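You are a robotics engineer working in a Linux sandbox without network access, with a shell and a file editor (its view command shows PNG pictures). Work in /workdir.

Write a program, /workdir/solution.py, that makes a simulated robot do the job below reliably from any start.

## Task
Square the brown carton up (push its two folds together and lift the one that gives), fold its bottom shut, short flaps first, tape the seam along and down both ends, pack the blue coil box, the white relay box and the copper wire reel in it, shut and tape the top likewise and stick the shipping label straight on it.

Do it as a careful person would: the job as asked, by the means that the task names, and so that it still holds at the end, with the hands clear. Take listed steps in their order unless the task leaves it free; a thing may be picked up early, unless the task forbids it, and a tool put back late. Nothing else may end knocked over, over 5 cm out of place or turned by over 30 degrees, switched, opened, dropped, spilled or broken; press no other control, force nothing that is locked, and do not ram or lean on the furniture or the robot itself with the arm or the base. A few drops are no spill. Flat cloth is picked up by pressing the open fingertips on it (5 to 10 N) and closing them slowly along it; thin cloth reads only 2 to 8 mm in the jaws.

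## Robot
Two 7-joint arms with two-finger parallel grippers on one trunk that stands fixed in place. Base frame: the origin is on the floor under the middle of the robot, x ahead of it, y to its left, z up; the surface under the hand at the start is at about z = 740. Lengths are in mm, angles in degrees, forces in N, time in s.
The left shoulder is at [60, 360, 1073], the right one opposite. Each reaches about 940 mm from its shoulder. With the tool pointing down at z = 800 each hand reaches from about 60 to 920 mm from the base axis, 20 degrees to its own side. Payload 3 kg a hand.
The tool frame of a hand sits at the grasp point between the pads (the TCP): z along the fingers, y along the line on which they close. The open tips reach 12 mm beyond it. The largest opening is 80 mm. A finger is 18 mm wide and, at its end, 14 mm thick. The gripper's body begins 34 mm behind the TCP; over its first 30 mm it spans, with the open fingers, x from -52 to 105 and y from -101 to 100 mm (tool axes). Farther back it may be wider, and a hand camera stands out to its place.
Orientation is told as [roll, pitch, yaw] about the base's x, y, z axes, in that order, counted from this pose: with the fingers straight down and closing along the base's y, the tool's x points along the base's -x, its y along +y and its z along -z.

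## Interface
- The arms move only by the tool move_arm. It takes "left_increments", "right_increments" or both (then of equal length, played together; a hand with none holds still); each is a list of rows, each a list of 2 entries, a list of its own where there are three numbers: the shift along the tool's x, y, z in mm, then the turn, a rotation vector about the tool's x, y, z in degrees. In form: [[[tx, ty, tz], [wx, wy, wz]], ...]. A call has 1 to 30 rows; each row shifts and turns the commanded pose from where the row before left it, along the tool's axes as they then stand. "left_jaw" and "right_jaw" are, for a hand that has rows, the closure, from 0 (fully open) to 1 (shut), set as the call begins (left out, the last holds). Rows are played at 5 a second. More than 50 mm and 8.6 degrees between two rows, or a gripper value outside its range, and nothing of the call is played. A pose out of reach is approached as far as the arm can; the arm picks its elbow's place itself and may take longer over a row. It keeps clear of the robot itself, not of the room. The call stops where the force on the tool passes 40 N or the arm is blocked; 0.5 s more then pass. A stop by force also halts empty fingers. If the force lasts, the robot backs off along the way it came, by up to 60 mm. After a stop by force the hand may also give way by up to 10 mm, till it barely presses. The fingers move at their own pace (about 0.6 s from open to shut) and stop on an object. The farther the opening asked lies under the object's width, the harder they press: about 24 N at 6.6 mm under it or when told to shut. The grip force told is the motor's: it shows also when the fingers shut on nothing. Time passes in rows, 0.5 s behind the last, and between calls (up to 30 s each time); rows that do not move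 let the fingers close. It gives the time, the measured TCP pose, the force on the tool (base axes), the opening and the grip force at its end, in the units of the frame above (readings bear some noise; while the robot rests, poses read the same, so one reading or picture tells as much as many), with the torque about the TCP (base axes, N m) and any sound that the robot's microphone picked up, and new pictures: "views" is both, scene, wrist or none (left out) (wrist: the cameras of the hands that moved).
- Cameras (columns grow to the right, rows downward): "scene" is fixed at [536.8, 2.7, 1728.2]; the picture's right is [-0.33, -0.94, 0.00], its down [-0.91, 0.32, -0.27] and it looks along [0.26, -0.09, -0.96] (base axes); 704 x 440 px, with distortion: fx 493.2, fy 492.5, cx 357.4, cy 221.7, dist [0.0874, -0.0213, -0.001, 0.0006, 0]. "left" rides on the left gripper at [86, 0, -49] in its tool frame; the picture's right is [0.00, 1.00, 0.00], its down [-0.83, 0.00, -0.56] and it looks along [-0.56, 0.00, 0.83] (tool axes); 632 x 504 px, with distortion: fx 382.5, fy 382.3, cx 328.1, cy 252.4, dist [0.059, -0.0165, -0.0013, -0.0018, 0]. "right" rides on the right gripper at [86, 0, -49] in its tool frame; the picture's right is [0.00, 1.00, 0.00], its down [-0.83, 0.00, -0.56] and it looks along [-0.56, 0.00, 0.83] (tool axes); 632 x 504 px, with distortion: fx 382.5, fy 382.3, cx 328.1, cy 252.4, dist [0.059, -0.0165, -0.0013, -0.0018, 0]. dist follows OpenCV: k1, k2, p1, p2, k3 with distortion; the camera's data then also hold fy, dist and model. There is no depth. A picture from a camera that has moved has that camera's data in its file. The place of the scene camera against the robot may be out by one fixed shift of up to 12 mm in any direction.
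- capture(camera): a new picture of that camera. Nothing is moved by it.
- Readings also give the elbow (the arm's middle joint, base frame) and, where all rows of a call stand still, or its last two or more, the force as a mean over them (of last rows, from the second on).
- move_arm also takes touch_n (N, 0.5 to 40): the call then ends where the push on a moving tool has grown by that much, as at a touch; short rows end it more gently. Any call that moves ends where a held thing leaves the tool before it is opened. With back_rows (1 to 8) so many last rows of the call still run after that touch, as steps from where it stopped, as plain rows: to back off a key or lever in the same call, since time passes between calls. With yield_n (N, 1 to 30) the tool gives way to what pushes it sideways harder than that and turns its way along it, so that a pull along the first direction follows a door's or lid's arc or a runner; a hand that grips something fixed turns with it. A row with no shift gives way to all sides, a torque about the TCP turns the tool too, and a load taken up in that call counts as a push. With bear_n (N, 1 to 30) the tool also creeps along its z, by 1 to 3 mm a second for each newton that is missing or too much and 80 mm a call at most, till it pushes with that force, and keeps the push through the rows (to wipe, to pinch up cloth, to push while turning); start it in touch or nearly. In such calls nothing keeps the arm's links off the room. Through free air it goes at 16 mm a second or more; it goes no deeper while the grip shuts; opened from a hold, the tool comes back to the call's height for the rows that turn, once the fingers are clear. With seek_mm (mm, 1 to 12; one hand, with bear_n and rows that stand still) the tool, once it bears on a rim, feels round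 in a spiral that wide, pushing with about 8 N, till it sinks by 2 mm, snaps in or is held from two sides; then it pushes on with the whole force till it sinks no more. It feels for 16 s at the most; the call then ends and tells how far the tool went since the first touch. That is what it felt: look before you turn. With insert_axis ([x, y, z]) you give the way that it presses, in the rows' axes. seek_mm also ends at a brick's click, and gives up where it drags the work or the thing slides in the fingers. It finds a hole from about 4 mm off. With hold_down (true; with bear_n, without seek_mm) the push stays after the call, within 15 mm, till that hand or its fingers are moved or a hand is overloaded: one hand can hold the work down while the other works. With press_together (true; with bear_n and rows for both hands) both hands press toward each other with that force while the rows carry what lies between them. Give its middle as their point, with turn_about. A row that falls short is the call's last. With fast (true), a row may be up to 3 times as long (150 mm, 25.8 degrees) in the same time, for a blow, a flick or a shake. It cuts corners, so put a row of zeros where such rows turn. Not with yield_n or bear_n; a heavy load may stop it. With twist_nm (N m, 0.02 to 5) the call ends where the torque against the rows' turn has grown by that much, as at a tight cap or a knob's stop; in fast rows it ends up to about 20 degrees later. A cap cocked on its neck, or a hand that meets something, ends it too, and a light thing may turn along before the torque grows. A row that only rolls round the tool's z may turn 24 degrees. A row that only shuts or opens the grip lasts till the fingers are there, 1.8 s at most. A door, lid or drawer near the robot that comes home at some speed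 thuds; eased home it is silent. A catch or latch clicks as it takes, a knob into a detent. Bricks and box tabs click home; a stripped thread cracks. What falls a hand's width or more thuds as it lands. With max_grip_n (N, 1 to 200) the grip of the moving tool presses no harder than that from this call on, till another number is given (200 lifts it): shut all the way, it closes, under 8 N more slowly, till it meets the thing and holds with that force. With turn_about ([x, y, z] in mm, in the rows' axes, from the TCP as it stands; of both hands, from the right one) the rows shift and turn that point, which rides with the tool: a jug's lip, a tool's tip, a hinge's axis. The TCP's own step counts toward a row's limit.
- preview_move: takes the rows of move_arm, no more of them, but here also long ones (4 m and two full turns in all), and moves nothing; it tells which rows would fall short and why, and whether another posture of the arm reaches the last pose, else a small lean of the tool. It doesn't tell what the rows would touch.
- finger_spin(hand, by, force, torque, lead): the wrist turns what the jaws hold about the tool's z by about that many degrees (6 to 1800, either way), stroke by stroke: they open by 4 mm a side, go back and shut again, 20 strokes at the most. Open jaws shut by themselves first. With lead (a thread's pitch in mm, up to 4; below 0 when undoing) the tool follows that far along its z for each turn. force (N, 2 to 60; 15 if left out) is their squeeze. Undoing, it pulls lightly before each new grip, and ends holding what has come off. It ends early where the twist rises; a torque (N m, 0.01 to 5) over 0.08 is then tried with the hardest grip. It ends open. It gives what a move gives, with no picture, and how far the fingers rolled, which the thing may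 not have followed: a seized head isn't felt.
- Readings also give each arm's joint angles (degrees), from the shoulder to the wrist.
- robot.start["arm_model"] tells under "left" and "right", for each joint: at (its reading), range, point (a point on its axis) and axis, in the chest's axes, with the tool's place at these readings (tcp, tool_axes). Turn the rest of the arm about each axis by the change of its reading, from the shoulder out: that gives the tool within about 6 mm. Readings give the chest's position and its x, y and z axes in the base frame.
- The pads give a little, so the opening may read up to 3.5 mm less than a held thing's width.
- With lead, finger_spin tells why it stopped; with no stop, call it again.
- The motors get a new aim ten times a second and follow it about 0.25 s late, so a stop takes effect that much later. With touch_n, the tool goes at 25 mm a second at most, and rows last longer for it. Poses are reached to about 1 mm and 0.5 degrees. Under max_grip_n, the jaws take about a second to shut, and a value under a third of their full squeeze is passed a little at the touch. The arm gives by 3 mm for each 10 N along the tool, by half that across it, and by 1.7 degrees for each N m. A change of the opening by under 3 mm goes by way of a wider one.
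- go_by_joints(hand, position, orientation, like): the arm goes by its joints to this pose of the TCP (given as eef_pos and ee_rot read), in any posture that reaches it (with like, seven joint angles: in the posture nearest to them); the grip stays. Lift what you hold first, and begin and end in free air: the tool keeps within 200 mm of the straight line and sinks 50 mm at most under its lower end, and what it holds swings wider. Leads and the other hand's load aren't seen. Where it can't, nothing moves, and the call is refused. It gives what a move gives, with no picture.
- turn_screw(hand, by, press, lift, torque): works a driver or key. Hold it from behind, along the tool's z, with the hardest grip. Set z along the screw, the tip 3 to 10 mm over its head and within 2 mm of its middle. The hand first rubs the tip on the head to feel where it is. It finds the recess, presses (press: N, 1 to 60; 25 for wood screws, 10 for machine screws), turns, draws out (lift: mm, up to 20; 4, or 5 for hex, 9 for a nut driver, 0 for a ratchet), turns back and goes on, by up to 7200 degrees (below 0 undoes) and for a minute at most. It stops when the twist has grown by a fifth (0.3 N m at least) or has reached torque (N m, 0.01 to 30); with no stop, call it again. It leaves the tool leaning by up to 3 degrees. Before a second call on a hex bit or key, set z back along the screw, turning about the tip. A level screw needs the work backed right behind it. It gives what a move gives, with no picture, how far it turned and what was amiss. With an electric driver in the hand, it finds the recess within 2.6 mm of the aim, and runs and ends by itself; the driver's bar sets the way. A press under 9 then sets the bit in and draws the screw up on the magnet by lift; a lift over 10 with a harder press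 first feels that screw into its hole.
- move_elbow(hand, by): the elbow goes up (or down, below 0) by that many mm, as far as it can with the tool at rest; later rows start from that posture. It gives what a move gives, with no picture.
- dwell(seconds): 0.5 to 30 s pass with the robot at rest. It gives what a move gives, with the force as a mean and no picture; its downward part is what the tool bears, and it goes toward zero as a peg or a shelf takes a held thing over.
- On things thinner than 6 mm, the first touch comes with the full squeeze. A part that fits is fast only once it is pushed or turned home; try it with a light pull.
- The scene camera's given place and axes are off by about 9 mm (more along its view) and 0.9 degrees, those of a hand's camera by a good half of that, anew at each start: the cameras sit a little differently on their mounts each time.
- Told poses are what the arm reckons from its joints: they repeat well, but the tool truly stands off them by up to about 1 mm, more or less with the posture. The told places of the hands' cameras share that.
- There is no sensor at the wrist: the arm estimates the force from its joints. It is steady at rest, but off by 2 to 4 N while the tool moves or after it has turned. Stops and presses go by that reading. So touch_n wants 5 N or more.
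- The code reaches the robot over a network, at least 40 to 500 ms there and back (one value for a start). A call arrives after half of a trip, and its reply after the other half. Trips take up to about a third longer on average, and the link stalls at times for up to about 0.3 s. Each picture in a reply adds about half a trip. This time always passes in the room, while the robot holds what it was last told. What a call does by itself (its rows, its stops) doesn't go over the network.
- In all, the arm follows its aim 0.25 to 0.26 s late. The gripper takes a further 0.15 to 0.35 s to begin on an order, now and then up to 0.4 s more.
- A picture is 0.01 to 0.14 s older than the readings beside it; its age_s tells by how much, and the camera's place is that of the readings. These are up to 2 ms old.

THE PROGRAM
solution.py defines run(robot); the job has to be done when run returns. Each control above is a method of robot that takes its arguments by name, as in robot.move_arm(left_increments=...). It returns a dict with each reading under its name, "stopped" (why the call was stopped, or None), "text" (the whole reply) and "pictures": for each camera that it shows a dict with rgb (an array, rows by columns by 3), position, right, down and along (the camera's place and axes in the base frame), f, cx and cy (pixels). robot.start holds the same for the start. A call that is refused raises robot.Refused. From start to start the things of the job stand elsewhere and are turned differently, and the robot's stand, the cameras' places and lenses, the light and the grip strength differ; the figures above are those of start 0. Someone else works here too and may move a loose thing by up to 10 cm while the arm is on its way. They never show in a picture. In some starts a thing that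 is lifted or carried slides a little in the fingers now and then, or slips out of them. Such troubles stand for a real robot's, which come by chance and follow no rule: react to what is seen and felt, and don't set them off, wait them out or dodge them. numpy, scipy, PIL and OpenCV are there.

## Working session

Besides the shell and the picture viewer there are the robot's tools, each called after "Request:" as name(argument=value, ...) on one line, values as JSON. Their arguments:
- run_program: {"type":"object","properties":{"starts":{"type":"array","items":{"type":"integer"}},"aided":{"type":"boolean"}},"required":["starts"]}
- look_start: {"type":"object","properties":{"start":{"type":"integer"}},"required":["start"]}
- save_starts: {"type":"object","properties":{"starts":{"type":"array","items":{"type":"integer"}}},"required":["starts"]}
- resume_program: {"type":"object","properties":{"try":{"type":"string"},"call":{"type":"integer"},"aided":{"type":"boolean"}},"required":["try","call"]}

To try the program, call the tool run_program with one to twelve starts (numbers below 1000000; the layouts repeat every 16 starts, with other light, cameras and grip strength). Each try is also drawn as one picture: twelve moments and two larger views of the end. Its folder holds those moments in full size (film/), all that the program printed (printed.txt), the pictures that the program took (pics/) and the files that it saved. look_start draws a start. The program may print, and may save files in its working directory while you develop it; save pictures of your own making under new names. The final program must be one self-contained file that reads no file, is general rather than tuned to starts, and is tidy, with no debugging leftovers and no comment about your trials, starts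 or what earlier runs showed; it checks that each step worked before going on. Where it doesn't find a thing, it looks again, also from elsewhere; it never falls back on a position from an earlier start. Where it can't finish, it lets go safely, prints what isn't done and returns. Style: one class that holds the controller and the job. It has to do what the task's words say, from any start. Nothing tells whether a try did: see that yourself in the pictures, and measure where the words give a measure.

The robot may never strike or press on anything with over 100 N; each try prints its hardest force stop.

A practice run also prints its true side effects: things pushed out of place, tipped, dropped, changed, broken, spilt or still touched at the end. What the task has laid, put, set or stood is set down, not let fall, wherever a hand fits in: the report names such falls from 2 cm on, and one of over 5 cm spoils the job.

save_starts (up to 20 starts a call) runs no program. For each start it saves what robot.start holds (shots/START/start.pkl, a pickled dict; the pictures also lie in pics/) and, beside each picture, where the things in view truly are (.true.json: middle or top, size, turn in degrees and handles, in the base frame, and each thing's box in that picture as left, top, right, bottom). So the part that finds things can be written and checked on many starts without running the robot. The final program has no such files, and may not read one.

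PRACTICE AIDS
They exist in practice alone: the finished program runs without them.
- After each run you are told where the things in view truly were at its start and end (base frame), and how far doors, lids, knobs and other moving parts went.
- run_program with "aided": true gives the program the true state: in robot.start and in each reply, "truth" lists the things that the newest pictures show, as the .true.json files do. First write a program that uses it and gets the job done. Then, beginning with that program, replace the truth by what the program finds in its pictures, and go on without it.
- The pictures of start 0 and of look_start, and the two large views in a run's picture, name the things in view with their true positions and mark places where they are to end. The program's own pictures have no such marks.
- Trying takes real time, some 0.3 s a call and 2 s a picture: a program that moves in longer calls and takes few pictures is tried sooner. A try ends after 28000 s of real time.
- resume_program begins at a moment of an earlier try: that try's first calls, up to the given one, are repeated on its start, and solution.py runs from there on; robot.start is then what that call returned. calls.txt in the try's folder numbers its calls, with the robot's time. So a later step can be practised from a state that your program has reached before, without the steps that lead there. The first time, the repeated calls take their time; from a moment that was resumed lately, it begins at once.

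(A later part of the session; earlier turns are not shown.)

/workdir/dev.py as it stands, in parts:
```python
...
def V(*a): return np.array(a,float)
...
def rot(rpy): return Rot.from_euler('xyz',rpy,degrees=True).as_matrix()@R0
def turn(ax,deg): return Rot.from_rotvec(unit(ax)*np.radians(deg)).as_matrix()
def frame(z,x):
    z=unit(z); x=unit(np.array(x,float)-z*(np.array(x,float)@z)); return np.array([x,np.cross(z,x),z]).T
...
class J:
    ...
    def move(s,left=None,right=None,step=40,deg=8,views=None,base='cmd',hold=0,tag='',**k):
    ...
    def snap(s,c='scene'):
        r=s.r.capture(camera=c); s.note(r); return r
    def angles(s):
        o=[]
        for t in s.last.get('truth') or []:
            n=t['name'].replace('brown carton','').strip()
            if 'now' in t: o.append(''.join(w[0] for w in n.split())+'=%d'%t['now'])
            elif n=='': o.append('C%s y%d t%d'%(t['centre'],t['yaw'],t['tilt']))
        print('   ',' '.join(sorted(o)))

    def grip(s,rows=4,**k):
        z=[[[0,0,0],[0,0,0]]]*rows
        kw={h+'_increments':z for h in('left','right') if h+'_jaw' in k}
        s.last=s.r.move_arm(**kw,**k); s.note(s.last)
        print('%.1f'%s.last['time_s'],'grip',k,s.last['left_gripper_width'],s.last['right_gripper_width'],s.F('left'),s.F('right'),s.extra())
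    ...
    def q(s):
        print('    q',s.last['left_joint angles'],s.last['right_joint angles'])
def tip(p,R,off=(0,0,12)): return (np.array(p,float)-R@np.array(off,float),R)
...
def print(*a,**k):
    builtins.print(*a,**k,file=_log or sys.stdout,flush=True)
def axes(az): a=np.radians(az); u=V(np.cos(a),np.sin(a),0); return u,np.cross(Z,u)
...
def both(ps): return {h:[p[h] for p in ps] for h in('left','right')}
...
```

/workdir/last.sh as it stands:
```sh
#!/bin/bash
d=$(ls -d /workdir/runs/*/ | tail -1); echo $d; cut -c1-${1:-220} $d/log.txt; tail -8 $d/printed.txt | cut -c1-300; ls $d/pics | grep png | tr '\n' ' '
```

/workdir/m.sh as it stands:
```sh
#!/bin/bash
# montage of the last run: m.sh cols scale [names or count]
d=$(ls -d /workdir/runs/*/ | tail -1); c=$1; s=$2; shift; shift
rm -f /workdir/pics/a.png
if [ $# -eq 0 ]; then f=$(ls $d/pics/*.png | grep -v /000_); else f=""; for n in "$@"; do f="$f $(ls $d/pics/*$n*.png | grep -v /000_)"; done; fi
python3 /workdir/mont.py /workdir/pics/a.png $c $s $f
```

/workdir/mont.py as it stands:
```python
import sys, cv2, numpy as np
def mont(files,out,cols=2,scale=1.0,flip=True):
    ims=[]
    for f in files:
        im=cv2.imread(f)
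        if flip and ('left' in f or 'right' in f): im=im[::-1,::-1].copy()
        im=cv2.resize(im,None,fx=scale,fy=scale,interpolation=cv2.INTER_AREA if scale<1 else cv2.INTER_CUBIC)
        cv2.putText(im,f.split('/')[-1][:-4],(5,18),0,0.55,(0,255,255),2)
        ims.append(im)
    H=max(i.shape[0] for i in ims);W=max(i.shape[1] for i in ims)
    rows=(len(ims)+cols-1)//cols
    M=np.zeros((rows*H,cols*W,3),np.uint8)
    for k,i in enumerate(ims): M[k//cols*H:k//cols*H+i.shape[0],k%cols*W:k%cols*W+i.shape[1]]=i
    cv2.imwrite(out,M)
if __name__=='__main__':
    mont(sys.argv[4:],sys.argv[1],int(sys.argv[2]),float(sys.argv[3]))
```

```bash
cd /workdir; for n in 012 019 020 026 027 028; do echo "#### $n"; grep -v '^import\|^from' runs/${n}_start9/solution.py; done
```

```text
#### 012
def run(robot):
    j=J(robot)
    b=j.truth['blue coil box']; P=V(*b['centre']); Rb=rot([0,0,(b['yaw']+90+40)%180-90-40])
    j.move(left=[(P+Z*100,Rb),(P+Z*3,Rb)],left_jaw=0,right=(V(600,-450,1000),rot([0,0,0])))
    j.grip(left_jaw=1); T=V(620,150,762); D=rot([0,0,0])
    j.move(left=[(P+Z*80,Rb),(T+Z*80,D),(T,D)],step=30); j.grip(left_jaw=0); j.move(left=(T+Z*120,D),views='scene')
    c=j.truth['brown carton']; O=V(*c['centre'][:2],740); a=np.radians(c['yaw']+90)
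    u=V(np.cos(a),np.sin(a),0); w=np.cross(Z,u)
    def RL(t): return frame(turn(u,-t)@-Z,w)
    def RR(t): return frame(turn(u,t)@-Z,w)
    K=(-9,0,12); KR=(9,0,12)
    L=O+w*110; C=O-w*260; B=O-w*110+Z*3.5
    def arc(t,pre=0): t=np.radians(t); return B-w*(150*np.cos(t)+3.5*np.sin(t)-pre)+Z*(150*np.sin(t)-8)
    def rep(n): print('>>',n,j.F('left'),j.F('right'),j.last['stopped'],j.extra()); j.angles()
    j.move(left=[tip(L+w*12+Z*120,RL(0),K),tip(L+w*10+Z*1.5,RL(0),K)],right=[tip(C-w*12+Z*120,RR(0),KR),tip(C-w*10+Z*1.5,RR(0),KR)],left_jaw=.3,right_jaw=.3); rep('down')
    j.move(left=tip(L-w*12+Z*1.5,RL(0),K),right=tip(C+w*12+Z*1.5,RR(0),KR),step=5,hold=2); rep('push')
    j.move(right=tip(C+w*12+Z*26,RR(0),KR),step=6,hold=2); rep('lift')
    j.move(left=tip(L-w*4+Z*1.5,RL(0),K),right=tip(arc(20,6),RR(0),KR),step=6,hold=2); rep(20)
    j.move(right=[tip(arc(t,4),RR(0),KR) for t in (25,30,35,40,45)],step=10,hold=2); rep(45)
    j.move(left=tip(L-w*2+Z*8,RL(22),K),step=10,hold=2); rep('tilt')
    for t in (60,75,85):
        j.move(right=[tip(arc(x,2),RR(0),KR) for x in (t-10,t-5,t)],step=10,hold=2); rep(t)
    j.snap()
#### 019
def run(robot):
    j=J(robot); j.snap(); j.angles()
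    c=j.truth['brown carton']; a=np.radians(c['yaw']+90)
    u=V(np.cos(a),np.sin(a),0); w=np.cross(Z,u)
    def RL(t): return frame(turn(u,-t)@-Z,w)
    O=V(*c['centre'][:2],740); th=j.truth['brown carton left wall']['now']
    B=O-w*110+Z*3.5; g=50
    def Rv(t,rad=0,lat=0):
        al=np.interp(t,[90,150],[15,0]); R=frame(turn(u,al)@-Z,-u)
        ta=np.radians(t); aa=np.radians(al)
        d=-np.cos(ta)*w+np.sin(ta)*Z; C=B+150*d; drop=g*np.sin(aa)
        if t<90-al: off=-3.5*np.sin(ta)-drop*np.tan(aa)*-1
        else: off=-3.5/np.sin(ta)+(drop-3.5)/np.tan(ta)
        off=max(off,-25)
        tipR=C+Z*(3.5-drop)+w*(off+lat)-d*rad
        return tip(tipR,R,(0,-g/2,12))
    K=(-9,0,12); L=O+w*113.5+Z*4
    j.move(left=[tip(L+w*15+Z*100,RL(0),K),tip(L+w*10,RL(0),K)],right=[(Rv(th,-10,-10)[0]+Z*50,Rv(th)[1]),Rv(th,-3,-8)],right_jaw=1-g/80); j.angles()
    j.move(left=tip(L-w*2,RL(12),K),right=Rv(th,2,2),step=5,hold=2); j.angles()
    j.move(left=tip(L-w*1+Z*4,RL(24),K),right=[Rv(t,3,2) for t in(60,66,72)],step=10,hold=2); j.angles()
    j.move(right=[Rv(t,6,1) for t in(77,82)],step=10,hold=2); j.angles()
    j.move(left=[tip(L+w*20+Z*10,RL(24),K),tip(L+w*70+Z*150,RL(24),K),tip(L+w*250+Z*250,RL(0),K)]); j.angles()
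    for t in (95,110,125,140,155,165,172):
        j.move(right=[Rv(x,6) for x in(t-8,t-4,t)],step=10,hold=2); j.angles()
    j.snap()
    for t in (150,120,100,90,80):
        j.move(right=[Rv(x,0) for x in(t+10,t)],step=15,hold=1); j.angles()
    p,R=j.cmd['right']; j.move(right=(p+Z*100-w*30,R)); j.angles()
    j.snap()
#### 020
def run(robot):
    j=J(robot); j.snap(); j.angles()
    c=j.truth['brown carton']; az=c['yaw']+90; u,w=axes(az)
    O=V(*c['centre'][:2],740); th=j.truth['brown carton left wall']['now']
    P=O+Z*115-w*112/np.tan(np.radians(th)); H=113.5
    j.move(**both([sqpose(P+Z*140,az,H+35,20),sqpose(P+Z*60,az,H+25,50),sqpose(P,az,H+15,50)]),left_jaw=.45,right_jaw=.45); j.angles(); j.q()
    j.move(**sqpose(P,az,H-5,50),step=6,hold=2); j.angles()
    C0=P-Z*36.5; C1=V(650,-130,0)
    def at(b,up,half=H-5):
        k=b/90; a=az*(1-k); u,w=axes(a); r=np.radians(b)
        C=C0*(1-k)+C1*k; C[2]=740+127*np.sin(r)+78.5*np.cos(r)+up
        return sqpose(C+turn(w,b)@Z*36.5,a,half,50-b)
    j.move(**both([at(0,6),at(10,6),at(20,6),at(30,6)]),step=15,deg=5); j.angles(); j.q()
    j.move(**both([at(b,6) for b in(40,50,60)]),step=15,deg=5); j.angles(); j.q()
    j.move(**both([at(b,6) for b in(70,80,90)]),step=15,deg=5); j.angles(); j.q()
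    j.move(**at(90,-1),step=4,hold=2); j.angles(); j.snap()
    j.move(**at(90,-1,H+20),step=10); j.angles()
    j.move(**both([sqpose(C1+Z*1000,0,H+50,-10),sqpose(C1+Z*1100,0,H+200,0,0)])); j.angles(); j.snap()
#### 026
def run(robot):
    j=J(robot); j.snap(); j.angles()
    C0=V(650,-129,0); C=V(680,-120,0); AZ=-30
    def g(k,z):
        u,w=axes(60*k); return (C0*(1-k)+C*k-u*76.7+Z*z,frame(-Z,w))
    j.move(right=[g(0,1060),g(0,975)],right_jaw=.3); j.grip(right_jaw=1); j.angles()
    j.move(right=[g(k,976) for k in(.2,.4,.6,.8,1)],step=15,deg=5); j.angles()
    j.grip(right_jaw=.5); j.move(right=g(1,1060)); j.snap(); j.angles()
    C,az=centre(j); print(C,az); s,w=axes(az); H=C+Z*917
    def lp(a,r,t,gap=0):
        a=np.radians(a); t=np.radians(t); o={}
        for h,g in(('left',1),('right',-1)):
            d=Z*np.cos(a)-g*w*np.sin(a); n=-g*w*np.cos(a)-Z*np.sin(a)
            o[h]=tip(H+g*w*75+d*r+n*gap,frame(-Z*np.cos(t)-g*w*np.sin(t),g*w),(9,0,12))
        return o
    j.move(**both([lp(0,110,20,12),lp(0,58,20,12)]),left_jaw=.3,right_jaw=.3); j.angles(); j.q()
    j.move(**both([lp(-a,58,np.interp(a,[0,60],[20,5])) for a in range(0,91,10)]),step=15,hold=2); j.angles()
    j.move(**both([lp(-60,65,5,5),lp(-30,75,5,10),lp(-30,130,15,10)]),step=20); j.snap(); j.angles()
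    C,az=centre(j); print(C,az); s,w=axes(az); H=C+Z*913
    def S(a,r,tl,tr,gap=0): return dict(left=flap_pose(H-s*110,-s,a,r,tl,gap),right=flap_pose(H+s*110,s,a,r,tr,gap))
    j.move(**both([S(0,115,30,8,18),S(0,58,30,8,15)])); j.angles(); j.q()
    r=lambda a: np.interp(a,[20,80],[58,40])
    j.move(**both([S(a,r(a),28,np.interp(a,[0,80],[8,18])) for a in range(0,131,10)]),step=12,hold=5); j.angles(); j.q()
    j.move(**both([S(100,40,28,18),S(70,40,28,18,8),S(70,40,28,10,70)]),step=15); j.angles()
    j.move(right=flap_pose(H+s*30-w*75,-w,0,110,30,90)); j.snap(); j.angles()
    C,az=centre(j); print(C,az); s,w=axes(az); H=C+Z*917
    Rh=frame(-Z-w*.15,w)
    j.move(left=[tip(H+w*40+Z*85,Rh),tip(H+w*40+Z*50,Rh)],left_jaw=0); j.angles()
    for k in range(2):
        j.move(left=tip(H+w*40-Z*34,Rh),step=12); j.angles(); j.wait(15)
        j.move(left=tip(H+w*40+Z*50,Rh),step=20); j.angles()
    j.snap()
#### 027
def run(robot):
    j=J(robot); j.snap(); j.angles()
    C,az=centre(j); print(C,az); s,w=axes(az); H=C+Z*913
    def S(a,r,tl,tr,gap=0): return dict(left=flap_pose(H-s*110,-s,a,r,tl,gap),right=flap_pose(H+s*110,s,a,r,tr,gap))
    j.move(**both([S(0,105,30,0,18),S(0,58,30,0,15)])); j.angles(); j.q()
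    r=lambda a: np.interp(a,[20,80],[58,40])
    j.move(**both([S(a,r(a),28,np.interp(a,[0,80],[1,18])) for a in range(0,131,10)]),step=12,hold=5); j.angles(); j.q()
    j.move(**both([S(100,40,28,18),S(70,40,28,18,8),S(70,40,28,5,60)]),step=15); j.angles()
    j.move(right=flap_pose(H+s*30-w*75,-w,0,110,30,90)); j.snap(); j.angles()
    C,az=centre(j); print(C,az); s,w=axes(az); H=C+Z*917
    Rh=frame(-Z-w*.15,w)
    j.move(left=[tip(H+w*40+Z*75,Rh),tip(H+w*40+Z*50,Rh)],left_jaw=0); j.angles()
    for k in range(2):
        j.move(left=tip(H+w*40-Z*34,Rh),step=12); j.angles(); j.wait(15)
        j.move(left=tip(H+w*40+Z*50,Rh),step=20); j.angles()
    j.snap()
#### 028
def run(robot):
    j=J(robot); j.snap(); j.angles()
    C,az=centre(j); print(C,az); s,w=axes(az); H=C+Z*917
    Rh=frame(-Z+s*.1-w*.05,w)
    j.move(left=[tip(H+w*35+Z*75,Rh),tip(H+w*35+Z*50,Rh)],left_jaw=0); j.angles()
    j.move(left=tip(H+w*35-Z*20,Rh),step=12); j.angles()
    def Rr(a,r,t,gap=0): return flap_pose(H-w*75+s*20,-w,a,r,t,gap)
    j.move(right=[Rr(0,100,35,75),Rr(-46,68,35,15)],right_jaw=.5); j.angles()
    j.move(right=[Rr(a,np.interp(a,[-46,0],[66,58]),35) for a in range(-45,46,15)],step=15); j.angles()
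    j.move(right=[Rr(a,55,35) for a in (55,65,75,85,92,96)],step=10); j.angles(); j.q()
    j.move(left=[tip(H+w*35+Z*70,Rh),tip(H+w*90-s*60+Z*100,Rh)]); j.snap(); j.angles()
    C,az=centre(j); print(C,az); s,w=axes(az); H=C+Z*917
    Rw=frame(-Z+s*1.0,-s); g=44
    def L(a,gap=0,up=0):
        r=np.radians(a)
        if a<0: p=H+w*(75-76*np.sin(r)+3.5)+Z*(76*np.cos(r)-18)
        else: p=H+w*(75-58*np.sin(r)+3.5*np.cos(r))+Z*(58*np.cos(r)+3.5*np.sin(r))
        return tip(p+w*(gap-g/2)-s*85+Z*up,Rw,(9,0,12))
    j.move(left=[L(-46,15,70)],left_jaw=1-g/80); j.angles()
    j.move(left=L(-46,15)); j.angles()
    j.move(left=[L(a) for a in range(-45,46,15)],step=15); j.angles()
    j.move(left=[L(a) for a in (55,65,75,85,92,98)],step=10,hold=2); j.angles(); j.q()
    j.snap()
    p,R=j.pose('right'); j.move(right=[(p+Z*50-w*30,R),(p+Z*100-w*200,R)]); j.angles(); j.snap(); j.snap('left')
```

```bash
cd /workdir; for n in 029 030 031 032 033; do echo "#### $n"; grep -v '^import\|^from' runs/${n}_start9/solution.py; done
```

```text
#### 029
def run(robot):
    j=J(robot)
    p,R=j.pose('left'); j.move(left=(p-Z*7,R),right=(V(520,-560,1050),rot([0,0,0])),right_jaw=.25); j.snap(); j.angles()
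    C,az=centre(j); print(C,az); s,w=axes(az); T=C+Z*920.5
    g=j.truth['red tape gun']; print(g); f,_=axes(g['yaw']); P=V(*g['handles'][0])+f*57; R=frame(-Z,-f)
    j.move(right=[(P+Z*120,R),(P,R)]); j.grip(right_jaw=1); gunstate(j)
    j.move(right=(P+Z*200,R),step=30); gunstate(j)
    j.move(right=[gun(T+s*150-w*150+Z*20,az,80),gun(T+s*150+Z*20,az,88)],step=30,deg=6); j.q(); gunstate(j); j.snap()
    j.move(right=gun(T+s*140-Z*55,az,88),step=20,hold=3); j.angles(); gunstate(j); j.snap(); j.snap('right')
#### 030
def run(robot):
    j=J(robot); az=-29.5; s,w=axes(az); T=V(701.5,-133.5,920.5)
    def go(pts,**k):
        j.move(right=[gun(T+s*a+Z*h,az,g) for a,h,g in pts],step=8,deg=4,hold=3,**k); gunstate(j)
        F=np.array(j.last['right_mean force']); print('    Fs,Fw,Fz',V(F@s,F@w,F[2]),'Tw %.2f'%(np.array(j.last['right_wrist_torque'])@w))
    go([(132,-55,88)])
    for a in(124,120,116): go([(a,-55,88)])
    j.angles()
    go([(116,-30,88)]); go([(116,-4,86)]); j.snap()
    go([(113.5+3*np.cos(b),-3+8*np.sin(b),86-b*6) for b in np.radians([30,60,90])]+[(105,6,75)]); j.angles()
    go([(60,6,68)]); j.snap(); j.angles()
    go([(0,6,65)]); j.snap(); j.angles()
    print(j.last['text'][-600:]); print([t['name'] for t in j.last['truth']])
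#### 031
def run(robot):
    j=J(robot); az=-29.5; s,w=axes(az); T=V(701.5,-133.5,920.5)
    j.cmd['right']=gun(T+Z*6,az,65)
    def go(pts,**k):
        j.move(right=[gun(T+s*a+Z*h,az,g) for a,h,g in pts],step=8,deg=4,hold=3,**k); gunstate(j)
        F=np.array(j.last['right_mean force']); print('    Fs,Fw,Fz',V(F@s,F@w,F[2]),'Tw %.2f'%(np.array(j.last['right_wrist_torque'])@w))
    p,R=j.pose('left')
    j.move(left=(p+Z*25-s*10,R),step=10); j.snap(); j.angles()
    def L(h,a=-20): return flap_pose(T-Z*3.5+w*75+s*a,w,90,22,42,h)
    j.move(left=[(p+Z*40+w*110-s*20,R),L(40)],left_jaw=.5); j.q(); j.snap('left')
    j.move(left=L(-9),step=10); j.angles(); j.q(); j.snap(); j.snap('left')
    go([(-50,6,55),(-105,6,46)]); j.angles(); j.snap('left')
    go([(-113.5-3*np.sin(b),-3+8*np.cos(b),45-b*3) for b in np.radians([0,30,60,90])]); j.angles()
    go([(-116,-25,40),(-116,-55,40)]); j.angles(); j.q(); j.snap()
    for g in(48,54,60,66): go([(-116,-55,g)]); j.angles()
    go([(-140,-55,66)]); j.angles()
    go([(-180,-55,66)]); j.angles(); j.snap()
#### 032
def run(robot):
    j=J(robot); az=-29.5; s,w=axes(az); T=V(701.5,-133.5,920.5)
    j.cmd['right']=gun(T+Z*6-s*105,az,46)
    def go(pts,**k):
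        j.move(right=[roll(T,az,*p) for p in pts],step=8,deg=4,hold=3,**k); gunstate(j)
        F=np.array(j.last.get('right_mean force',[0,0,0])); print('    Fs,Fw,Fz',V(F@s,F@w,F[2]),'Tw %.2f'%(np.array(j.last['right_wrist_torque'])@w))
    go([(-113.5,0,-b,45-b/18,5) for b in (0,20,40)]); j.angles()
    go([(-113.5,0,-b,45-b/18,5) for b in (60,75,90)]); j.angles()
    go([(-113.5,-25,-90,40,6),(-113.5,-55,-90,40,6)]); j.angles(); j.q(); j.snap()
    for g in(48,54,60,66):
        go([(-113.5,-55,-90,g,5)]); j.angles()
        if j.last.get('heard'): break
    go([(-135,-55,-90,g,0)]); j.angles()
    go([(-175,-55,-90,g,0)]); j.angles(); j.snap()
#### 033
def run(robot):
    j=J(robot); az=-29.5; s,w=axes(az); T=V(701,-131.5,920.5)
    p,R=j.pose('left')
    f,_=axes(-8); P=V(719.8,-518.5,770); Rg=frame(-Z,-f)
    j.move(right=[gun(T-s*180-w*60+Z*60,az,48),(P+Z*260,Rg),(P+Z*30,Rg)],left=[(p+Z*50+w*30,R),(V(600,200,1050),rot([0,0,0])),(V(600,200,1050),rot([0,0,0]))],step=35,deg=7); j.q()
    j.move(right=(P,Rg),step=10,hold=1); j.grip(right_jaw=.25); j.move(right=(P+Z*200,Rg)); j.snap(); print(j.truth['red tape gun'])
    j.move(left=look(T-s*260+Z*60,T-s*113-Z*30),views='wrist')
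    j.move(left=(V(600,200,1050),rot([0,0,0])))
    H=78.5
    def pose(C,az,b,G,half,phi): 
        u,w=axes(az); return sqpose(C+turn(w,b)@(u*G[0]+Z*G[1]),az,half,phi-b)
    C0=V(701,-131.5,866); C1=V(670,-130,866); G=(-20,15)
    j.move(**both([pose(C0+Z*130,az,0,G,H+40,25),pose(C0,az,0,G,H+15,25)]),left_jaw=.45,right_jaw=.45); j.angles()
    j.move(**pose(C0,az,0,G,H-5,25),step=6,hold=2); j.angles()
    j.move(**both([pose(C0+(C1-C0)*k+Z*up,az*(1-k),0,G,H-5,25) for k,up in((0,5),(.33,5),(.66,5),(1,5),(1,-1))]),step=15,deg=5); j.angles()
    j.move(**pose(C1,0,0,G,H+15,25),step=10); j.snap(); j.angles()
    G=(0,0)
    j.move(**both([pose(C1,0,0,G,H+15,p) for p in(0,-20,-45)])); j.q()
    j.move(**pose(C1,0,0,G,H-5,-45),step=6,hold=2); j.angles()
    def at(b,up,half=H-5):
        r=np.radians(b); return pose(V(670-b*.3,-130,740+126*np.cos(r)+113.5*np.sin(r)+up),0,-b,G,half,-45)
    j.move(**both([at(b,6) for b in range(0,91,10)]),step=15,deg=5); j.angles(); j.q()
    j.move(**at(90,-1),step=4,hold=1); j.move(**at(90,-1,H+15),step=10); j.snap(); j.angles()
    C2=V(643,-130,853.5); G=(25,25)
    j.move(**both([pose(C2,0,0,G,H+15,p) for p in(20,0,-20,-45)])); j.q()
    j.move(**pose(C2,0,0,G,H-5,-45),step=6,hold=2); j.angles()
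    def at(b,up,half=H-5):
        r=np.radians(b); return pose(V(643+b*.45,-130,740+113.5*np.cos(r)+54.5*np.sin(r)+up),0,-b,G,half,-45)
    j.move(**both([at(b,6) for b in range(0,91,10)]),step=15,deg=5); j.angles(); j.q()
    j.move(**at(90,-1),step=4,hold=1); j.move(**at(90,-1,H+20),step=10); j.snap(); j.angles()
    j.move(**both([at(90,130,H+50),sqpose(V(600,-130,1050),0,H+220,0,0)])); j.snap(); j.angles()
```

```bash
cd /workdir; tail -3 runs/033_start9/calls.txt | cut -c1-150; cat > solution.py <<'EOF'
import sys; sys.path.insert(0,'/workdir')
from dev import *
from dev import print
def run(robot):
    j=J(robot); j.snap(); j.angles()
    c=j.truth['brown carton']; print(c); az0=(c['yaw']+90)%180-90; s,w=axes(az0); s1,w1=axes(c['yaw'])
    C0=V(655,-130,0); C=V(680,-120,0); AZ=-30
    for n,t in j.truth.items():
        if 'carton' in n: print(n,{k:v for k,v in t.items() if k in('centre','now','top','yaw','tilt')})
    def g(k,z):
        u,w=axes(az0+(AZ-az0)*k); return (C0*(1-k)+C*k-w*76.7+Z*z,frame(-Z,-u))
    j.move(right=[g(0,990),g(0,901)],right_jaw=.3); j.grip(right_jaw=1); j.angles()
    j.move(right=[g(k,902) for k in(.33,.66,1)],step=15,deg=5); j.angles()
    j.grip(right_jaw=.5); j.move(right=g(1,990)); j.snap(); j.angles()
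    s,w=axes(AZ); H=C+Z*843
    def lp(a,r,t,gap=0):
        a=np.radians(a); t=np.radians(t); o={}
        for h,g in(('left',1),('right',-1)):
            d=Z*np.cos(a)-g*w*np.sin(a); n=-g*w*np.cos(a)-Z*np.sin(a)
            o[h]=tip(H+g*w*75+d*r+n*gap,frame(-Z*np.cos(t)-g*w*np.sin(t),g*w),(9,0,12))
        return o
    j.move(**both([lp(0,110,20,12),lp(0,58,20,12)]),left_jaw=.3,right_jaw=.3); j.angles(); j.q()
    j.move(**both([lp(-a,58,np.interp(a,[0,60],[20,5])) for a in range(0,111,10)]),step=15,hold=2); j.angles()
    j.move(**both([lp(-70,65,5,5),lp(-40,75,5,10),lp(-30,130,15,10)]),step=20)
    j.move(left=(V(600,200,1050),rot([0,0,0])),right=(V(520,-560,1050),rot([0,0,0]))); j.snap(); j.angles()
    for n,t in j.truth.items():
        print(n,{k:v for k,v in t.items() if k in('centre','now','top','yaw','tilt')})
EOF
```

```text
157 319.7 s capture
158 323.0 s move_arm
159 323.1 s capture
```

Request:
resume_program(try="033_start9", call=159, aided=true)

```text
start 9: the program ran to its end; ended at 349 s after 12 calls; force stops 0; side effects: none; picture: runs/034_start9/film.png
truly, at the start (base frame, mm): brown carton middle [694.0, -136.0, 742.0], turned -81.0 degrees; blue coil box middle [724.0, 60.0, 758.0], turned -120.0 degrees; brown carton inside top [650.0, -143.0, 818.0], turned -81.0 degrees; white relay box middle [668.0, 259.0, 757.0], turned 141.0 degrees; copper wire reel middle [762.0, 212.0, 760.0], turned -32.0 degrees; shipping label middle [864.0, 142.0, 815.0], turned -114.0 degrees; brown carton left bottom flap middle [604.0, -115.0, 748.0], turned to 0.0 degrees (shut 90.0, open 0.0); brown carton front bottom flap middle [606.0, -150.0, 742.0], turned to 0.0 degrees (shut 90.0, open 0.0); brown carton back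 bottom flap middle [629.0, -298.0, 751.0], turned to 0.0 degrees (shut 90.0, open 0.0); brown carton left wall middle [688.0, -101.0, 748.0], turned to 2.0 degrees (shut 90.0, open 0.0); masking tape middle [790.0, 355.0, 752.0], turned -90.0 degrees; brown carton back wall middle [717.0, -284.0, 751.0], turned to 178.0 degrees (shut 90.0, open 0.0); label feeder middle [894.0, 129.0, 777.0], turned -114.0 degrees; brown carton left top flap middle [772.0, -88.0, 748.0], turned to 0.0 degrees (shut 90.0, open 0.0); brown carton front top flap middle [781.0, -122.0, 742.0], turned to 0.0 degrees (shut 90.0, open 0.0); brown carton back top flap middle [805.0, -270.0, 751.0], turned to 0.0 degrees (shut 90.0, open 0.0)
truly, at the end (base frame, mm): brown carton middle [645.0, -188.0, 792.0], turned 150.0 degrees; blue coil box middle [621.0, 150.0, 758.0], turned 0.0 degrees; brown carton inside top [683.0, -121.0, 748.0], turned 150.0 degrees; copper wire reel middle [762.0, 212.0, 760.0], turned -32.0 degrees; shipping label middle [864.0, 142.0, 815.0], turned -114.0 degrees; brown carton right top flap middle [584.0, -64.0, 877.0], turned to 0.0 degrees (shut 90.0, open 0.0); brown carton back top flap middle [732.0, -23.0, 863.0], turned to -58.8 degrees (shut 90.0, open 0.0); brown carton right wall middle [584.0, -64.0, 792.0], turned to 87.4 degrees (shut 90.0, open 0.0); brown carton back wall middle [716.0, -51.0, 792.0], turned to 92.6 degrees (shut 90.0, open 0.0); masking tape middle [790.0, 355.0, 752.0], turned -90.0 degrees; red tape gun middle [758.0, -508.0, 769.0], turned -8.0 degrees; brown carton front top flap middle [628.0, -217.0, 861.0], turned to -61.7 degrees (shut 90.0, open 0.0); label feeder middle [894.0, 129.0, 777.0], turned -114.0 degrees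; brown carton right bottom flap middle [617.0, -81.0, 746.0], turned to 89.9 degrees (shut 90.0, open 0.0); brown carton back bottom flap middle [697.0, -84.0, 742.0], turned to 90.1 degrees (shut 90.0, open 0.0); brown carton left top flap middle [777.0, -175.0, 877.0], turned to 1.3 degrees (shut 90.0, open 0.0)
truly, parts that move: brown carton left bottom flap turns from 90 (shut) to 0 (open) degrees: 0 at the start, 0 to 90 on the way, 89.8 at the end; brown carton front bottom flap turns from 90 (shut) to 0 (open) degrees: 0 at the start, 0 to 90.3 on the way, 90.2 at the end; brown carton back bottom flap turns from 90 (shut) to 0 (open) degrees: 0 at the start, 0 to 90.3 on the way, 90.1 at the end; brown carton left wall turns from 90 (shut) to 0 (open) degrees: 2 at the start, 2 to 87.5 on the way, 87.4 at the end; brown carton back wall turns from 90 (shut) to 0 (open) degrees: 178 at the start, 92.6 to 178 on the way, 92.6 at the end; brown carton left top flap turns from 90 (shut) to 0 (open) degrees: 0 at the start, 0 to 1.5 on the way, 1.3 at the end; brown carton front top flap turns from 90 (shut) to 0 (open) degrees: 0 at the start, -119.1 to 0.2 on the way, -61.7 at the end; brown carton back top flap turns from 90 (shut) to 0 (open) degrees: 0 at the start, -113.6 to 1.4 on the way, -58.8 at the end
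```

```bash
cd /workdir; ./last.sh 170; ./m.sh 3 0.7
```

```text
/workdir/runs/034_start9/
    C[658.0, -207.0, 792.0] y180 t90 bbf=90 btf=1 bw=92 ftf=0 ltf=1 rtf=0 rw=87
{'name': 'brown carton', 'centre': [658.0, -207.0, 792.0], 'size': [220.0, 101.0, 4.0], 'yaw': 180.0, 'tilt': 90, 'foot_top_z': [742.0, 843.0]}
brown carton {'centre': [658.0, -207.0, 792.0], 'yaw': 180.0, 'tilt': 90}
brown carton inside {'top': [658.0, -130.0, 748.0], 'yaw': 180.0}
brown carton back top flap {'centre': [652.0, -54.0, 881.0], 'now': 1.4}
brown carton front top flap {'centre': [658.0, -207.0, 881.0], 'now': 0.2}
brown carton back wall {'centre': [652.0, -53.0, 792.0], 'now': 92.6}
brown carton right top flap {'centre': [543.0, -129.0, 877.0], 'now': 0.0}
brown carton left top flap {'centre': [766.0, -131.0, 877.0], 'now': 1.3}
brown carton right wall {'centre': [543.0, -129.0, 792.0], 'now': 87.4}
brown carton back bottom flap {'centre': [652.0, -91.0, 742.0], 'now': 90.1}
327.2  r at [ 655.  -207.8  899. ] err [ 0.  -1.1 -2. ] 0.4 F [2.4 2.  2.9] w 55.9  
329.2 grip {'right_jaw': 1} 43.7 3.3 [-1.5 -2.2 -0.8] [2.  2.4 2.7] 
    C[658.0, -208.0, 792.0] y180 t90 btf=1 bw=92 fbf=90 ftf=0 lbf=89 ltf=1 lw=87 rbf=89 rtf=0 rw=87
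331.4  r at [ 642.3 -187.4  900.2] err [ 0.6 -1.  -1.8] 0.3 F [-0.2  0.6  1.6] w 3.3  
    C[644.0, -189.0, 793.0] y150 t90 btf=1 bw=92 fbf=90 ftf=0 lbf=89 ltf=1 lw=87 rbf=89 rtf=0 rw=87
333.2 grip {'right_jaw': 0.5} 43.7 40.3 [-2.8 -1.4 -1.5] [-0.2 -0.2  1. ] 
334.5  r at [ 642.  -187.2  988.3] err [ 0.4 -0.8 -1.7] 0.3 F [ 1.8  0.7 -1. ] w 40.3  
    C[644.0, -189.0, 792.0] y150 t90 btf=1 bw=92 fbf=90 ftf=0 lbf=89 ltf=1 lw=87 rbf=89 rtf=0 rw=87
338.3  l at [709.7 -69.1 914. ] err [ 0.4  0.1 -1.4] 0.4 F [-3.2 -1.8  1.5] w 55.9  
338.3  r at [ 650.8 -172.2  913.2] err [ 0.1 -1.4 -2.2] 0.3 F [2.1 2.  2.7] w 56.2  
    C[644.0, -189.0, 792.0] y150 t90 bbf=90 btf=1 bw=92 fbf=90 ftf=0 lbf=89 ltf=1 lw=87 rtf=0 rw=87
    q [3.5, 64.5, 48.6, 58.9, -24.8, 68.9, -81.0] [-49.1, 46.5, 66.7, 119.1, -48.8, 35.0, -15.8]
341.7  l at [742.3 -13.7 839.7] err [1.5 1.  3.8] 0.2 F [-1.  -3.4  6.6] w 55.9  
341.7  r at [ 619.3 -225.7  837.4] err [ 0.1 -0.4  1.5] 0.1 F [ 2.9  5.1 10.7] w 56.2  
    C[645.0, -189.0, 792.0] y150 t90 bbf=90 btf=-113 bw=92 fbf=90 ftf=-119 lbf=89 ltf=1 rbf=89 rtf=0 rw=87
344.4  l at [743.4 -11.4 973.6] err [ 0.5 -0.3 -0.9] 0.5 F [-2.  -2.1 -0.6] w 55.9  
344.4  r at [ 617.2 -229.4  972.7] err [ 0.1 -0.5 -1.8] 0.5 F [0.8 2.2 2.2] w 56.2  
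348.3  l at [ 600.2  200.6 1050.2] err [0.2 0.6 0.2] 0.2 F [ 1.   1.  -2.4] w 55.9  
348.3  r at [ 519.7 -561.2 1049.8] err [-0.3 -1.2 -0.2] 0.2 F [1.6 3.4 2.4] w 56.2  
    C[645.0, -188.0, 792.0] y150 t90 bbf=90 btf=-58 bw=92 ftf=-61 rbf=89 rtf=0 rw=87
brown carton {'centre': [645.0, -188.0, 792.0], 'yaw': 150.0, 'tilt': 90}
blue coil box {'centre': [621.0, 150.0, 758.0], 'yaw': 0.0, 'tilt': 0}
brown carton inside {'top': [683.0, -121.0, 748.0], 'yaw': 150.0}
white relay box {'centre': [668.0, 259.0, 757.0], 'yaw': 141.0, 'tilt': 0}
copper wire reel {'centre': [762.0, 212.0, 760.0], 'yaw': -32.0, 'tilt': 0}
shipping label {'centre': [864.0, 142.0, 815.0], 'yaw': -114.0, 'tilt': 0}
brown carton back top flap {'centre': [732.0, -23.0, 863.0], 'now': -58.8}
brown carton front top flap {'centre': [628.0, -217.0, 861.0], 'now': -61.7}
brown carton back wall {'centre': [716.0, -51.0, 792.0], 'now': 92.6}
brown carton right top flap {'centre': [584.0, -64.0, 877.0], 'now': 0.0}
red tape gun {'centre': [758.0, -508.0, 769.0], 'yaw': -8.0, 'tilt': 0}
brown carton left top flap {'centre': [777.0, -175.0, 877.0], 'now': 1.3}
masking tape {'centre': [790.0, 355.0, 752.0], 'yaw': -90.0, 'tilt': 0}
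brown carton right wall {'centre': [584.0, -64.0, 792.0], 'now': 87.4}
label feeder {'centre': [894.0, 129.0, 777.0], 'yaw': -114.0, 'tilt': 0}
brown carton back bottom flap {'centre': [697.0, -84.0, 742.0], 'now': 90.1}
brown carton front bottom flap {'centre': [664.0, -154.0, 742.0], 'now': 90.2}
brown carton left wall {'centre': [778.0, -175.0, 792.0], 'now': 87.4}
brown carton left bottom flap {'centre': [744.0, -157.0, 746.0], 'now': 89.8}
brown carton right bottom flap {'centre': [617.0, -81.0, 746.0], 'now': 89.9}
214_scene.png 215_scene.png 221_scene.png 226_scene.png 
```

```bash
cd /workdir
tail -1 runs/034_start9/calls.txt; cat > solution.py <<'EOF'
import sys; sys.path.insert(0,'/workdir')
from dev import *
from dev import print
def run(robot):
    j=J(robot); j.snap(); j.angles()
    C=V(680.5,-119.5,0); s,w=axes(-30); H=C+Z*839.5
    def sp(a,r,t,gap=0):
        a=np.radians(a); o={}
        for h,g,tt in(('left',-1,t),('right',1,min(t,8))):
            e=g*s; d=Z*np.cos(a)+e*np.sin(a); n=-e*np.cos(a)+Z*np.sin(a); tt=np.radians(tt)
            o[h]=tip(H+e*110+d*r+n*gap,frame(-Z*np.cos(tt)-e*np.sin(tt),e),(9,0,12))
        return o
    j.move(**both([sp(0,130,10,12),sp(0,58,10,12)]),left_jaw=.3,right_jaw=.3); j.angles(); j.q()
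    j.move(**both([sp(a,58,np.interp(a,[0,60],[8,0])) for a in range(0,111,10)]),step=15,hold=2); j.angles()
    j.move(**both([sp(70,65,0,5),sp(40,75,0,10),sp(20,140,0,10)]),step=20)
    j.move(left=(V(600,200,1050),rot([0,0,0])),right=(V(520,-560,1050),rot([0,0,0]))); j.snap(); j.angles()
    def hand(e,p): p=np.radians(p); return frame(-Z*np.cos(p)-e*np.sin(p),-e)
    for name,hh,wd,p,off,w0,s0,ro,dep in(('blue coil box',36,52,-10,24,44,62,25,12),('white relay box',34,45,-14,10,47,-4,0,13),('copper wire reel',40,50,33,0,-35,-4,0,16)):
        t=j.truth[name]; a=(t['yaw']-30+90)%180-90+30 if 'box' in name else 60
        e,_=axes(a); G=V(*t['centre'][:2],740.4+hh-dep)+e*off; R=hand(e,p)
        j.move(left=[tip(G+Z*120,R),tip(G,R)],left_jaw=0); j.grip(left_jaw=1); j.q()
        R1=hand(w,p); R2=turn(w,-ro)@R1; r=np.radians(ro)
        T=C+w*w0+s*s0+Z*(749+wd/2*np.sin(r)+(hh-dep)*np.cos(r)+3)
        up=T.copy(); up[2]=930
        j.move(left=[tip(G+Z*170,R),tip(up,R2),tip(T+Z*40,R2)]); j.angles(); j.q()
        j.move(left=tip(T,R2),step=8,hold=3); j.angles(); j.snap(); j.snap('left')
        j.grip(left_jaw=1-(wd+(22 if ro else 10))/80)
        j.move(left=[tip(T-R2[:,2]*25,R2),tip(up-s*ro,R2)],step=20); j.snap(); j.angles(); print(j.truth[name])
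    j.move(left=(V(600,200,1050),rot([0,0,0]))); j.snap(); j.angles()
EOF
```

```text
171 348.4 s capture
```

Request:
resume_program(try="034_start9", call=171, aided=true)

```text
start 9: the program ran to its end; ended at 420 s after 35 calls; force stops 1, the hardest at 40 N; side effects: blue coil box was let fall 2 cm into its place; picture: runs/035_start9/film.png
truly, at the start (base frame, mm): brown carton middle [694.0, -136.0, 742.0], turned -81.0 degrees; blue coil box middle [724.0, 60.0, 758.0], turned -120.0 degrees; brown carton inside top [650.0, -143.0, 818.0], turned -81.0 degrees; white relay box middle [668.0, 259.0, 757.0], turned 141.0 degrees; copper wire reel middle [762.0, 212.0, 760.0], turned -32.0 degrees; shipping label middle [864.0, 142.0, 815.0], turned -114.0 degrees; brown carton left bottom flap middle [604.0, -115.0, 748.0], turned to 0.0 degrees (shut 90.0, open 0.0); brown carton front bottom flap middle [606.0, -150.0, 742.0], turned to 0.0 degrees (shut 90.0, open 0.0); brown carton back bottom flap middle [629.0, -298.0, 751.0], turned to 0.0 degrees (shut 90.0, open 0.0); brown carton left wall middle [688.0, -101.0, 748.0], turned to 2.0 degrees (shut 90.0, open 0.0); masking tape middle [790.0, 355.0, 752.0], turned -90.0 degrees; brown carton back wall middle [717.0, -284.0, 751.0], turned to 178.0 degrees (shut 90.0, open 0.0); label feeder middle [894.0, 129.0, 777.0], turned -114.0 degrees; brown carton left top flap middle [772.0, -88.0, 748.0], turned to 0.0 degrees (shut 90.0, open 0.0); brown carton front top flap middle [781.0, -122.0, 742.0], turned to 0.0 degrees (shut 90.0, open 0.0); brown carton back top flap middle [805.0, -270.0, 751.0], turned to 0.0 degrees (shut 90.0, open 0.0)
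truly, at the end (base frame, mm): brown carton middle [637.0, -189.0, 792.0], turned 149.0 degrees; blue coil box middle [747.0, -140.0, 765.0], turned 59.0 degrees; brown carton inside top [677.0, -123.0, 748.0], turned 149.0 degrees; white relay box middle [695.0, -88.0, 760.0], turned -121.0 degrees; copper wire reel middle [749.0, 187.0, 760.0], turned -62.0 degrees; shipping label middle [864.0, 142.0, 815.0], turned -114.0 degrees; brown carton back top flap middle [728.0, -26.0, 863.0], turned to -58.7 degrees (shut 90.0, open 0.0); brown carton right top flap middle [548.0, -48.0, 857.0], turned to -62.0 degrees (shut 90.0, open 0.0); brown carton right wall middle [578.0, -64.0, 792.0], turned to 87.4 degrees (shut 90.0, open 0.0); brown carton back wall middle [711.0, -54.0, 792.0], turned to 92.6 degrees (shut 90.0, open 0.0); masking tape middle [790.0, 355.0, 752.0], turned -90.0 degrees; red tape gun middle [758.0, -508.0, 769.0], turned -8.0 degrees; brown carton front top flap middle [620.0, -218.0, 861.0], turned to -61.5 degrees (shut 90.0, open 0.0); label feeder middle [894.0, 129.0, 777.0], turned -114.0 degrees; brown carton right bottom flap middle [612.0, -82.0, 745.0], turned to 89.8 degrees (shut 90.0, open 0.0); brown carton back bottom flap middle [691.0, -87.0, 742.0], turned to 90.0 degrees (shut 90.0, open 0.0)
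truly, parts that move: brown carton left bottom flap turns from 90 (shut) to 0 (open) degrees: 0 at the start, 0 to 89.9 on the way, 89.8 at the end; brown carton front bottom flap turns from 90 (shut) to 0 (open) degrees: 0 at the start, 0 to 90.2 on the way, 90.1 at the end; brown carton back bottom flap turns from 90 (shut) to 0 (open) degrees: 0 at the start, 0 to 90.1 on the way, 90 at the end; brown carton left wall turns from 90 (shut) to 0 (open) degrees: 2 at the start, 2 to 87.4 on the way, 87.4 at the end; brown carton back wall turns from 90 (shut) to 0 (open) degrees: 178 at the start, 92.6 to 178 on the way, 92.6 at the end; brown carton left top flap turns from 90 (shut) to 0 (open) degrees: 0 at the start, -118.5 to 1.3 on the way, -60.9 at the end; brown carton front top flap turns from 90 (shut) to 0 (open) degrees: 0 at the start, -119.1 to 0.2 on the way, -61.5 at the end; brown carton back top flap turns from 90 (shut) to 0 (open) degrees: 0 at the start, -113.6 to 1.4 on the way, -58.7 at the end
```

```bash
cd /workdir; ./last.sh 150; ./m.sh 4 0.55
```

```text
/workdir/runs/035_start9/
    C[645.0, -188.0, 792.0] y150 t90 bbf=90 btf=-58 bw=92 ftf=-61 rbf=89 rtf=0 rw=87
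353.7  l at [602.1 -73.8 910.3] err [ 0.6  0.1 -0.6] 0.2 F [-0.9 -0.5 -1.2] w 55.9  
353.7  r at [ 760.3 -164.1  911.2] err [1.2 0.8 0.6] 0.3 F [3.6 4.5 3.3] w 56.2  
    C[645.0, -188.0, 792.0] y150 t90 bbf=90 btf=-58 bw=92 ftf=-61 lbf=89 ltf=1 lw=87 rbf=89 rtf=0 rw=87
    q [6.4, 38.0, 37.1, 99.8, -34.4, 43.1, 29.7] [-24.6, 69.2, 69.1, 70.2, -55.5, 81.6, -112.1]
357.1  l at [546.1 -42.  833.1] err [ 0.3 -0.3  1.4] 0.5 F [1.1 0.5 3.1] w 55.9  
357.1  r at [ 816.2 -197.   835. ] err [1.  0.3 3.3] 0.1 F [3.3 3.4 9.5] w 56.2  
    C[644.0, -187.0, 792.0] y149 t90 bbf=90 btf=-58 bw=92 fbf=90 lbf=89 ltf=-118 lw=87 rbf=89 rtf=-120 rw=87
359.8  l at [560.2 -49.9 985.5] err [ 0.5 -0.1 -1. ] 0.4 F [ 0.1 -0.6 -1.9] w 55.9  
359.8  r at [ 801.7 -189.   986.9] err [0.4 0.2 0.4] 0.1 F [2.4 3.5 2.3] w 56.2  
364.3  l at [ 600.8  199.7 1048.8] err [ 0.8 -0.3 -1.2] 0.1 F [ 0.8  0.9 -2. ] w 55.9  
364.3  r at [ 519.7 -559.7 1047.8] err [-0.3  0.3 -2.2] 0.3 F [0.6 1.2 2.4] w 56.2  
    C[644.0, -187.0, 792.0] y149 t90 bbf=90 btf=-58 bw=92 ftf=-61 rbf=89 rtf=-62 rw=87
366.8  l at [643.  149.3 775.3] err [ 0.1 -0.7 -0.9] 0.3 F [ 0.4 -0.1 -2.3] w 79.9  
368.9 grip {'left_jaw': 1} 50.7 56.2 [ 1.2 -1.6 -0.9] [0.  2.  1.1] 
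    q [-2.3, 40.3, 20.2, 114.1, -41.8, 22.8, 50.4] [-122.4, 29.0, 105.3, 128.0, -31.3, 63.8, -0.3]
373.0  l at [ 751. -112.  834.] err [ 0.2 -0.3 -1.4] 0.3 F [ 2.2  0.5 -2.5] w 50.7  
    C[644.0, -187.0, 792.0] y149 t90 bbf=90 btf=-58 bw=92 fbf=90 ftf=-61 lbf=89 ltf=-61 lw=87 rbf=89 rw=87
    q [30.7, 62.2, 7.3, 63.5, -32.5, 34.1, 118.6] [-122.3, 29.0, 105.2, 128.0, -31.3, 63.7, -0.3]
375.3  l at [ 752.  -111.8  803.3] err [ 1.2 -0.1  7.9] 0.5 F [ 1.8  1.7 11.4] w 50.7  
    C[644.0, -187.0, 792.0] y149 t90 bbf=90 btf=-70 bw=92 fbf=90 ftf=-61 lbf=89 ltf=-61 lw=87 rbf=89 rw=87
378.8 grip {'left_jaw': 0.07499999999999996} 73.3 56.2 [ 2.5 -0.5 -2.3] [-0.1  2.1  0.9] 
381.3  l at [729.3 -98.9 938.9] err [ 0.1  0.3 -1.8] 0.4 F [ 3.6  1.6 -2.8] w 73.6  
    C[641.0, -186.0, 792.0] y149 t90 bbf=90 btf=-58 bw=92 fbf=90 ftf=-61 lbf=89 ltf=-61 lw=87 rtf=-62 rw=87
{'name': 'blue coil box', 'centre': [751.0, -137.0, 765.0], 'size': [95.0, 52.0, 36.0], 'yaw': 59.0, 'tilt': 0, 'foot_top_z': [747.0, 783.0]}
385.3  l at [673.7 255.  772.7] err [ 0.2  0.5 -0.3] 0.3 F [-1.3 -0.7 -0.7] w 79.9  
387.3 grip {'left_jaw': 1} 44.8 56.2 [-0.1 -1.  -0.2] [2.6 2.  1.5] 
    q [-14.8, 41.2, 21.4, 116.7, -21.5, 14.3, -18.3] [-122.4, 29.1, 105.2, 128.0, -31.3, 63.8, -0.3]
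392.1  l at [700.  -79.6 824. ] err [ 0.9 -0.3 -0.6] 0.3 F [ 1.8  2.  -2.2] w 44.8  
    C[641.0, -186.0, 792.0] y149 t90 bbf=90 btf=-58 bw=92 fbf=90 ftf=-61 lbf=89 ltf=-61 lw=87 rtf=-62 rw=87
    q [33.8, 62.8, 6.4, 56.5, -21.9, 64.1, 107.2] [-122.4, 29.1, 105.3, 128.1, -31.4, 63.8, -0.2]
394.4  l at [701.  -79.  790.5] err [1.9 0.3 5.9] 0.5 F [ 3.3  3.9 10.7] w 44.8  
    C[642.0, -187.0, 792.0] y150 t90 bbf=90 btf=-69 bw=92 fbf=90 ftf=-61 lbf=89 ltf=-61 lw=87 rtf=-62 rw=87
397.3 grip {'left_jaw': 0.3125} 54.8 56.2 [ 5.   2.3 -0.3] [0.9 0.6 1.5] 
399.7  l at [699.  -79.4 940. ] err [-0.1 -0.1 -1.6] 0.3 F [ 2.9  1.7 -1.3] w 54.8  
    C[637.0, -193.0, 792.0] y150 t90 bbf=90 btf=-58 bw=92 ftf=-61 lbf=89 ltf=-61 lw=87 rbf=89 rtf=-62 rw=87
{'name': 'white relay box', 'centre': [693.0, -91.0, 760.0], 'size': [70.0, 45.0, 34.0], 'yaw': -120.0, 'tilt': 0, 'foot_top_z': [743.0, 777.0]}
402.9  l at [765.4 218.6 790.9] err [ 0.1  0.9 16.4] 0.6 F [ 5.1  3.8 -1.1] w 79.5 stopped in row 11 (left hand): the force on the tool passed its lim
405.2 grip {'left_jaw': 1} 0.0 56.2 [ 3.   2.1 -1.6] [1.1 0.6 2.1] 
    q [-8.2, 64.3, 20.4, 62.9, 12.0, 70.3, 58.1] [-122.2, 29.1, 105.1, 127.9, -31.3, 63.8, -0.3]
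410.0  l at [ 660.7 -140.8  827.9] err [-2.1  1.4  1.8] 0.6 F [ 2.4  3.3 -1. ] w 0.0  
    C[637.0, -193.0, 792.0] y150 t90 bbf=90 btf=-58 bw=92 fbf=90 ftf=-61 lbf=89 lw=87 rbf=89 rtf=-62 rw=87
    q [19.3, 65.0, 24.4, 60.2, 13.4, 58.1, 82.9] [-122.3, 29.1, 105.2, 127.9, -31.4, 63.9, -0.3]
412.2  l at [ 660.6 -140.6  788.6] err [-2.2  1.6  2.5] 0.6 F [ 3.4  1.9 -0.3] w 0.0  
    C[637.0, -193.0, 792.0] y150 t90 bbf=90 btf=-58 bw=92 fbf=90 ftf=-61 lbf=89 lw=87 rbf=89 rtf=-62 rw=87
414.7 grip {'left_jaw': 0.25} 60.3 56.2 [ 4.2  1.9 -0.5] [2.  1.6 3. ] 
417.1  l at [ 661.7 -141.   942. ] err [-1.1  1.2  1.9] 0.6 F [ 3.6  1.3 -0.1] w 60.3  
    C[637.0, -189.0, 792.0] y149 t90 bbf=90 btf=-58 bw=92 fbf=90 ftf=-61 ltf=-60 lw=87 rbf=89 rtf=-62 rw=87
{'name': 'copper wire reel', 'centre': [749.0, 187.0, 760.0], 'size': [50.0, 50.0, 40.0], 'yaw': -62.0, 'tilt': 0, 'foot_top_z': [740.0, 780.0]}
420.0  l at [ 603.4  201.9 1053.6] err [3.4 1.9 3.6] 0.9 F [1.6 0.6 0.4] w 60.3  
    C[637.0, -189.0, 792.0] y149 t90 bbf=90 btf=-58 bw=92 ftf=-61 rbf=89 rtf=-62 rw=87
229_scene.png 230_scene.png 235_scene.png 240_scene.png 241_left.png 244_scene.png 249_scene.png 250_left.png 253_scene.png 258_scene.png 259_left.png 262_scene.png 264_scene.png 
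```

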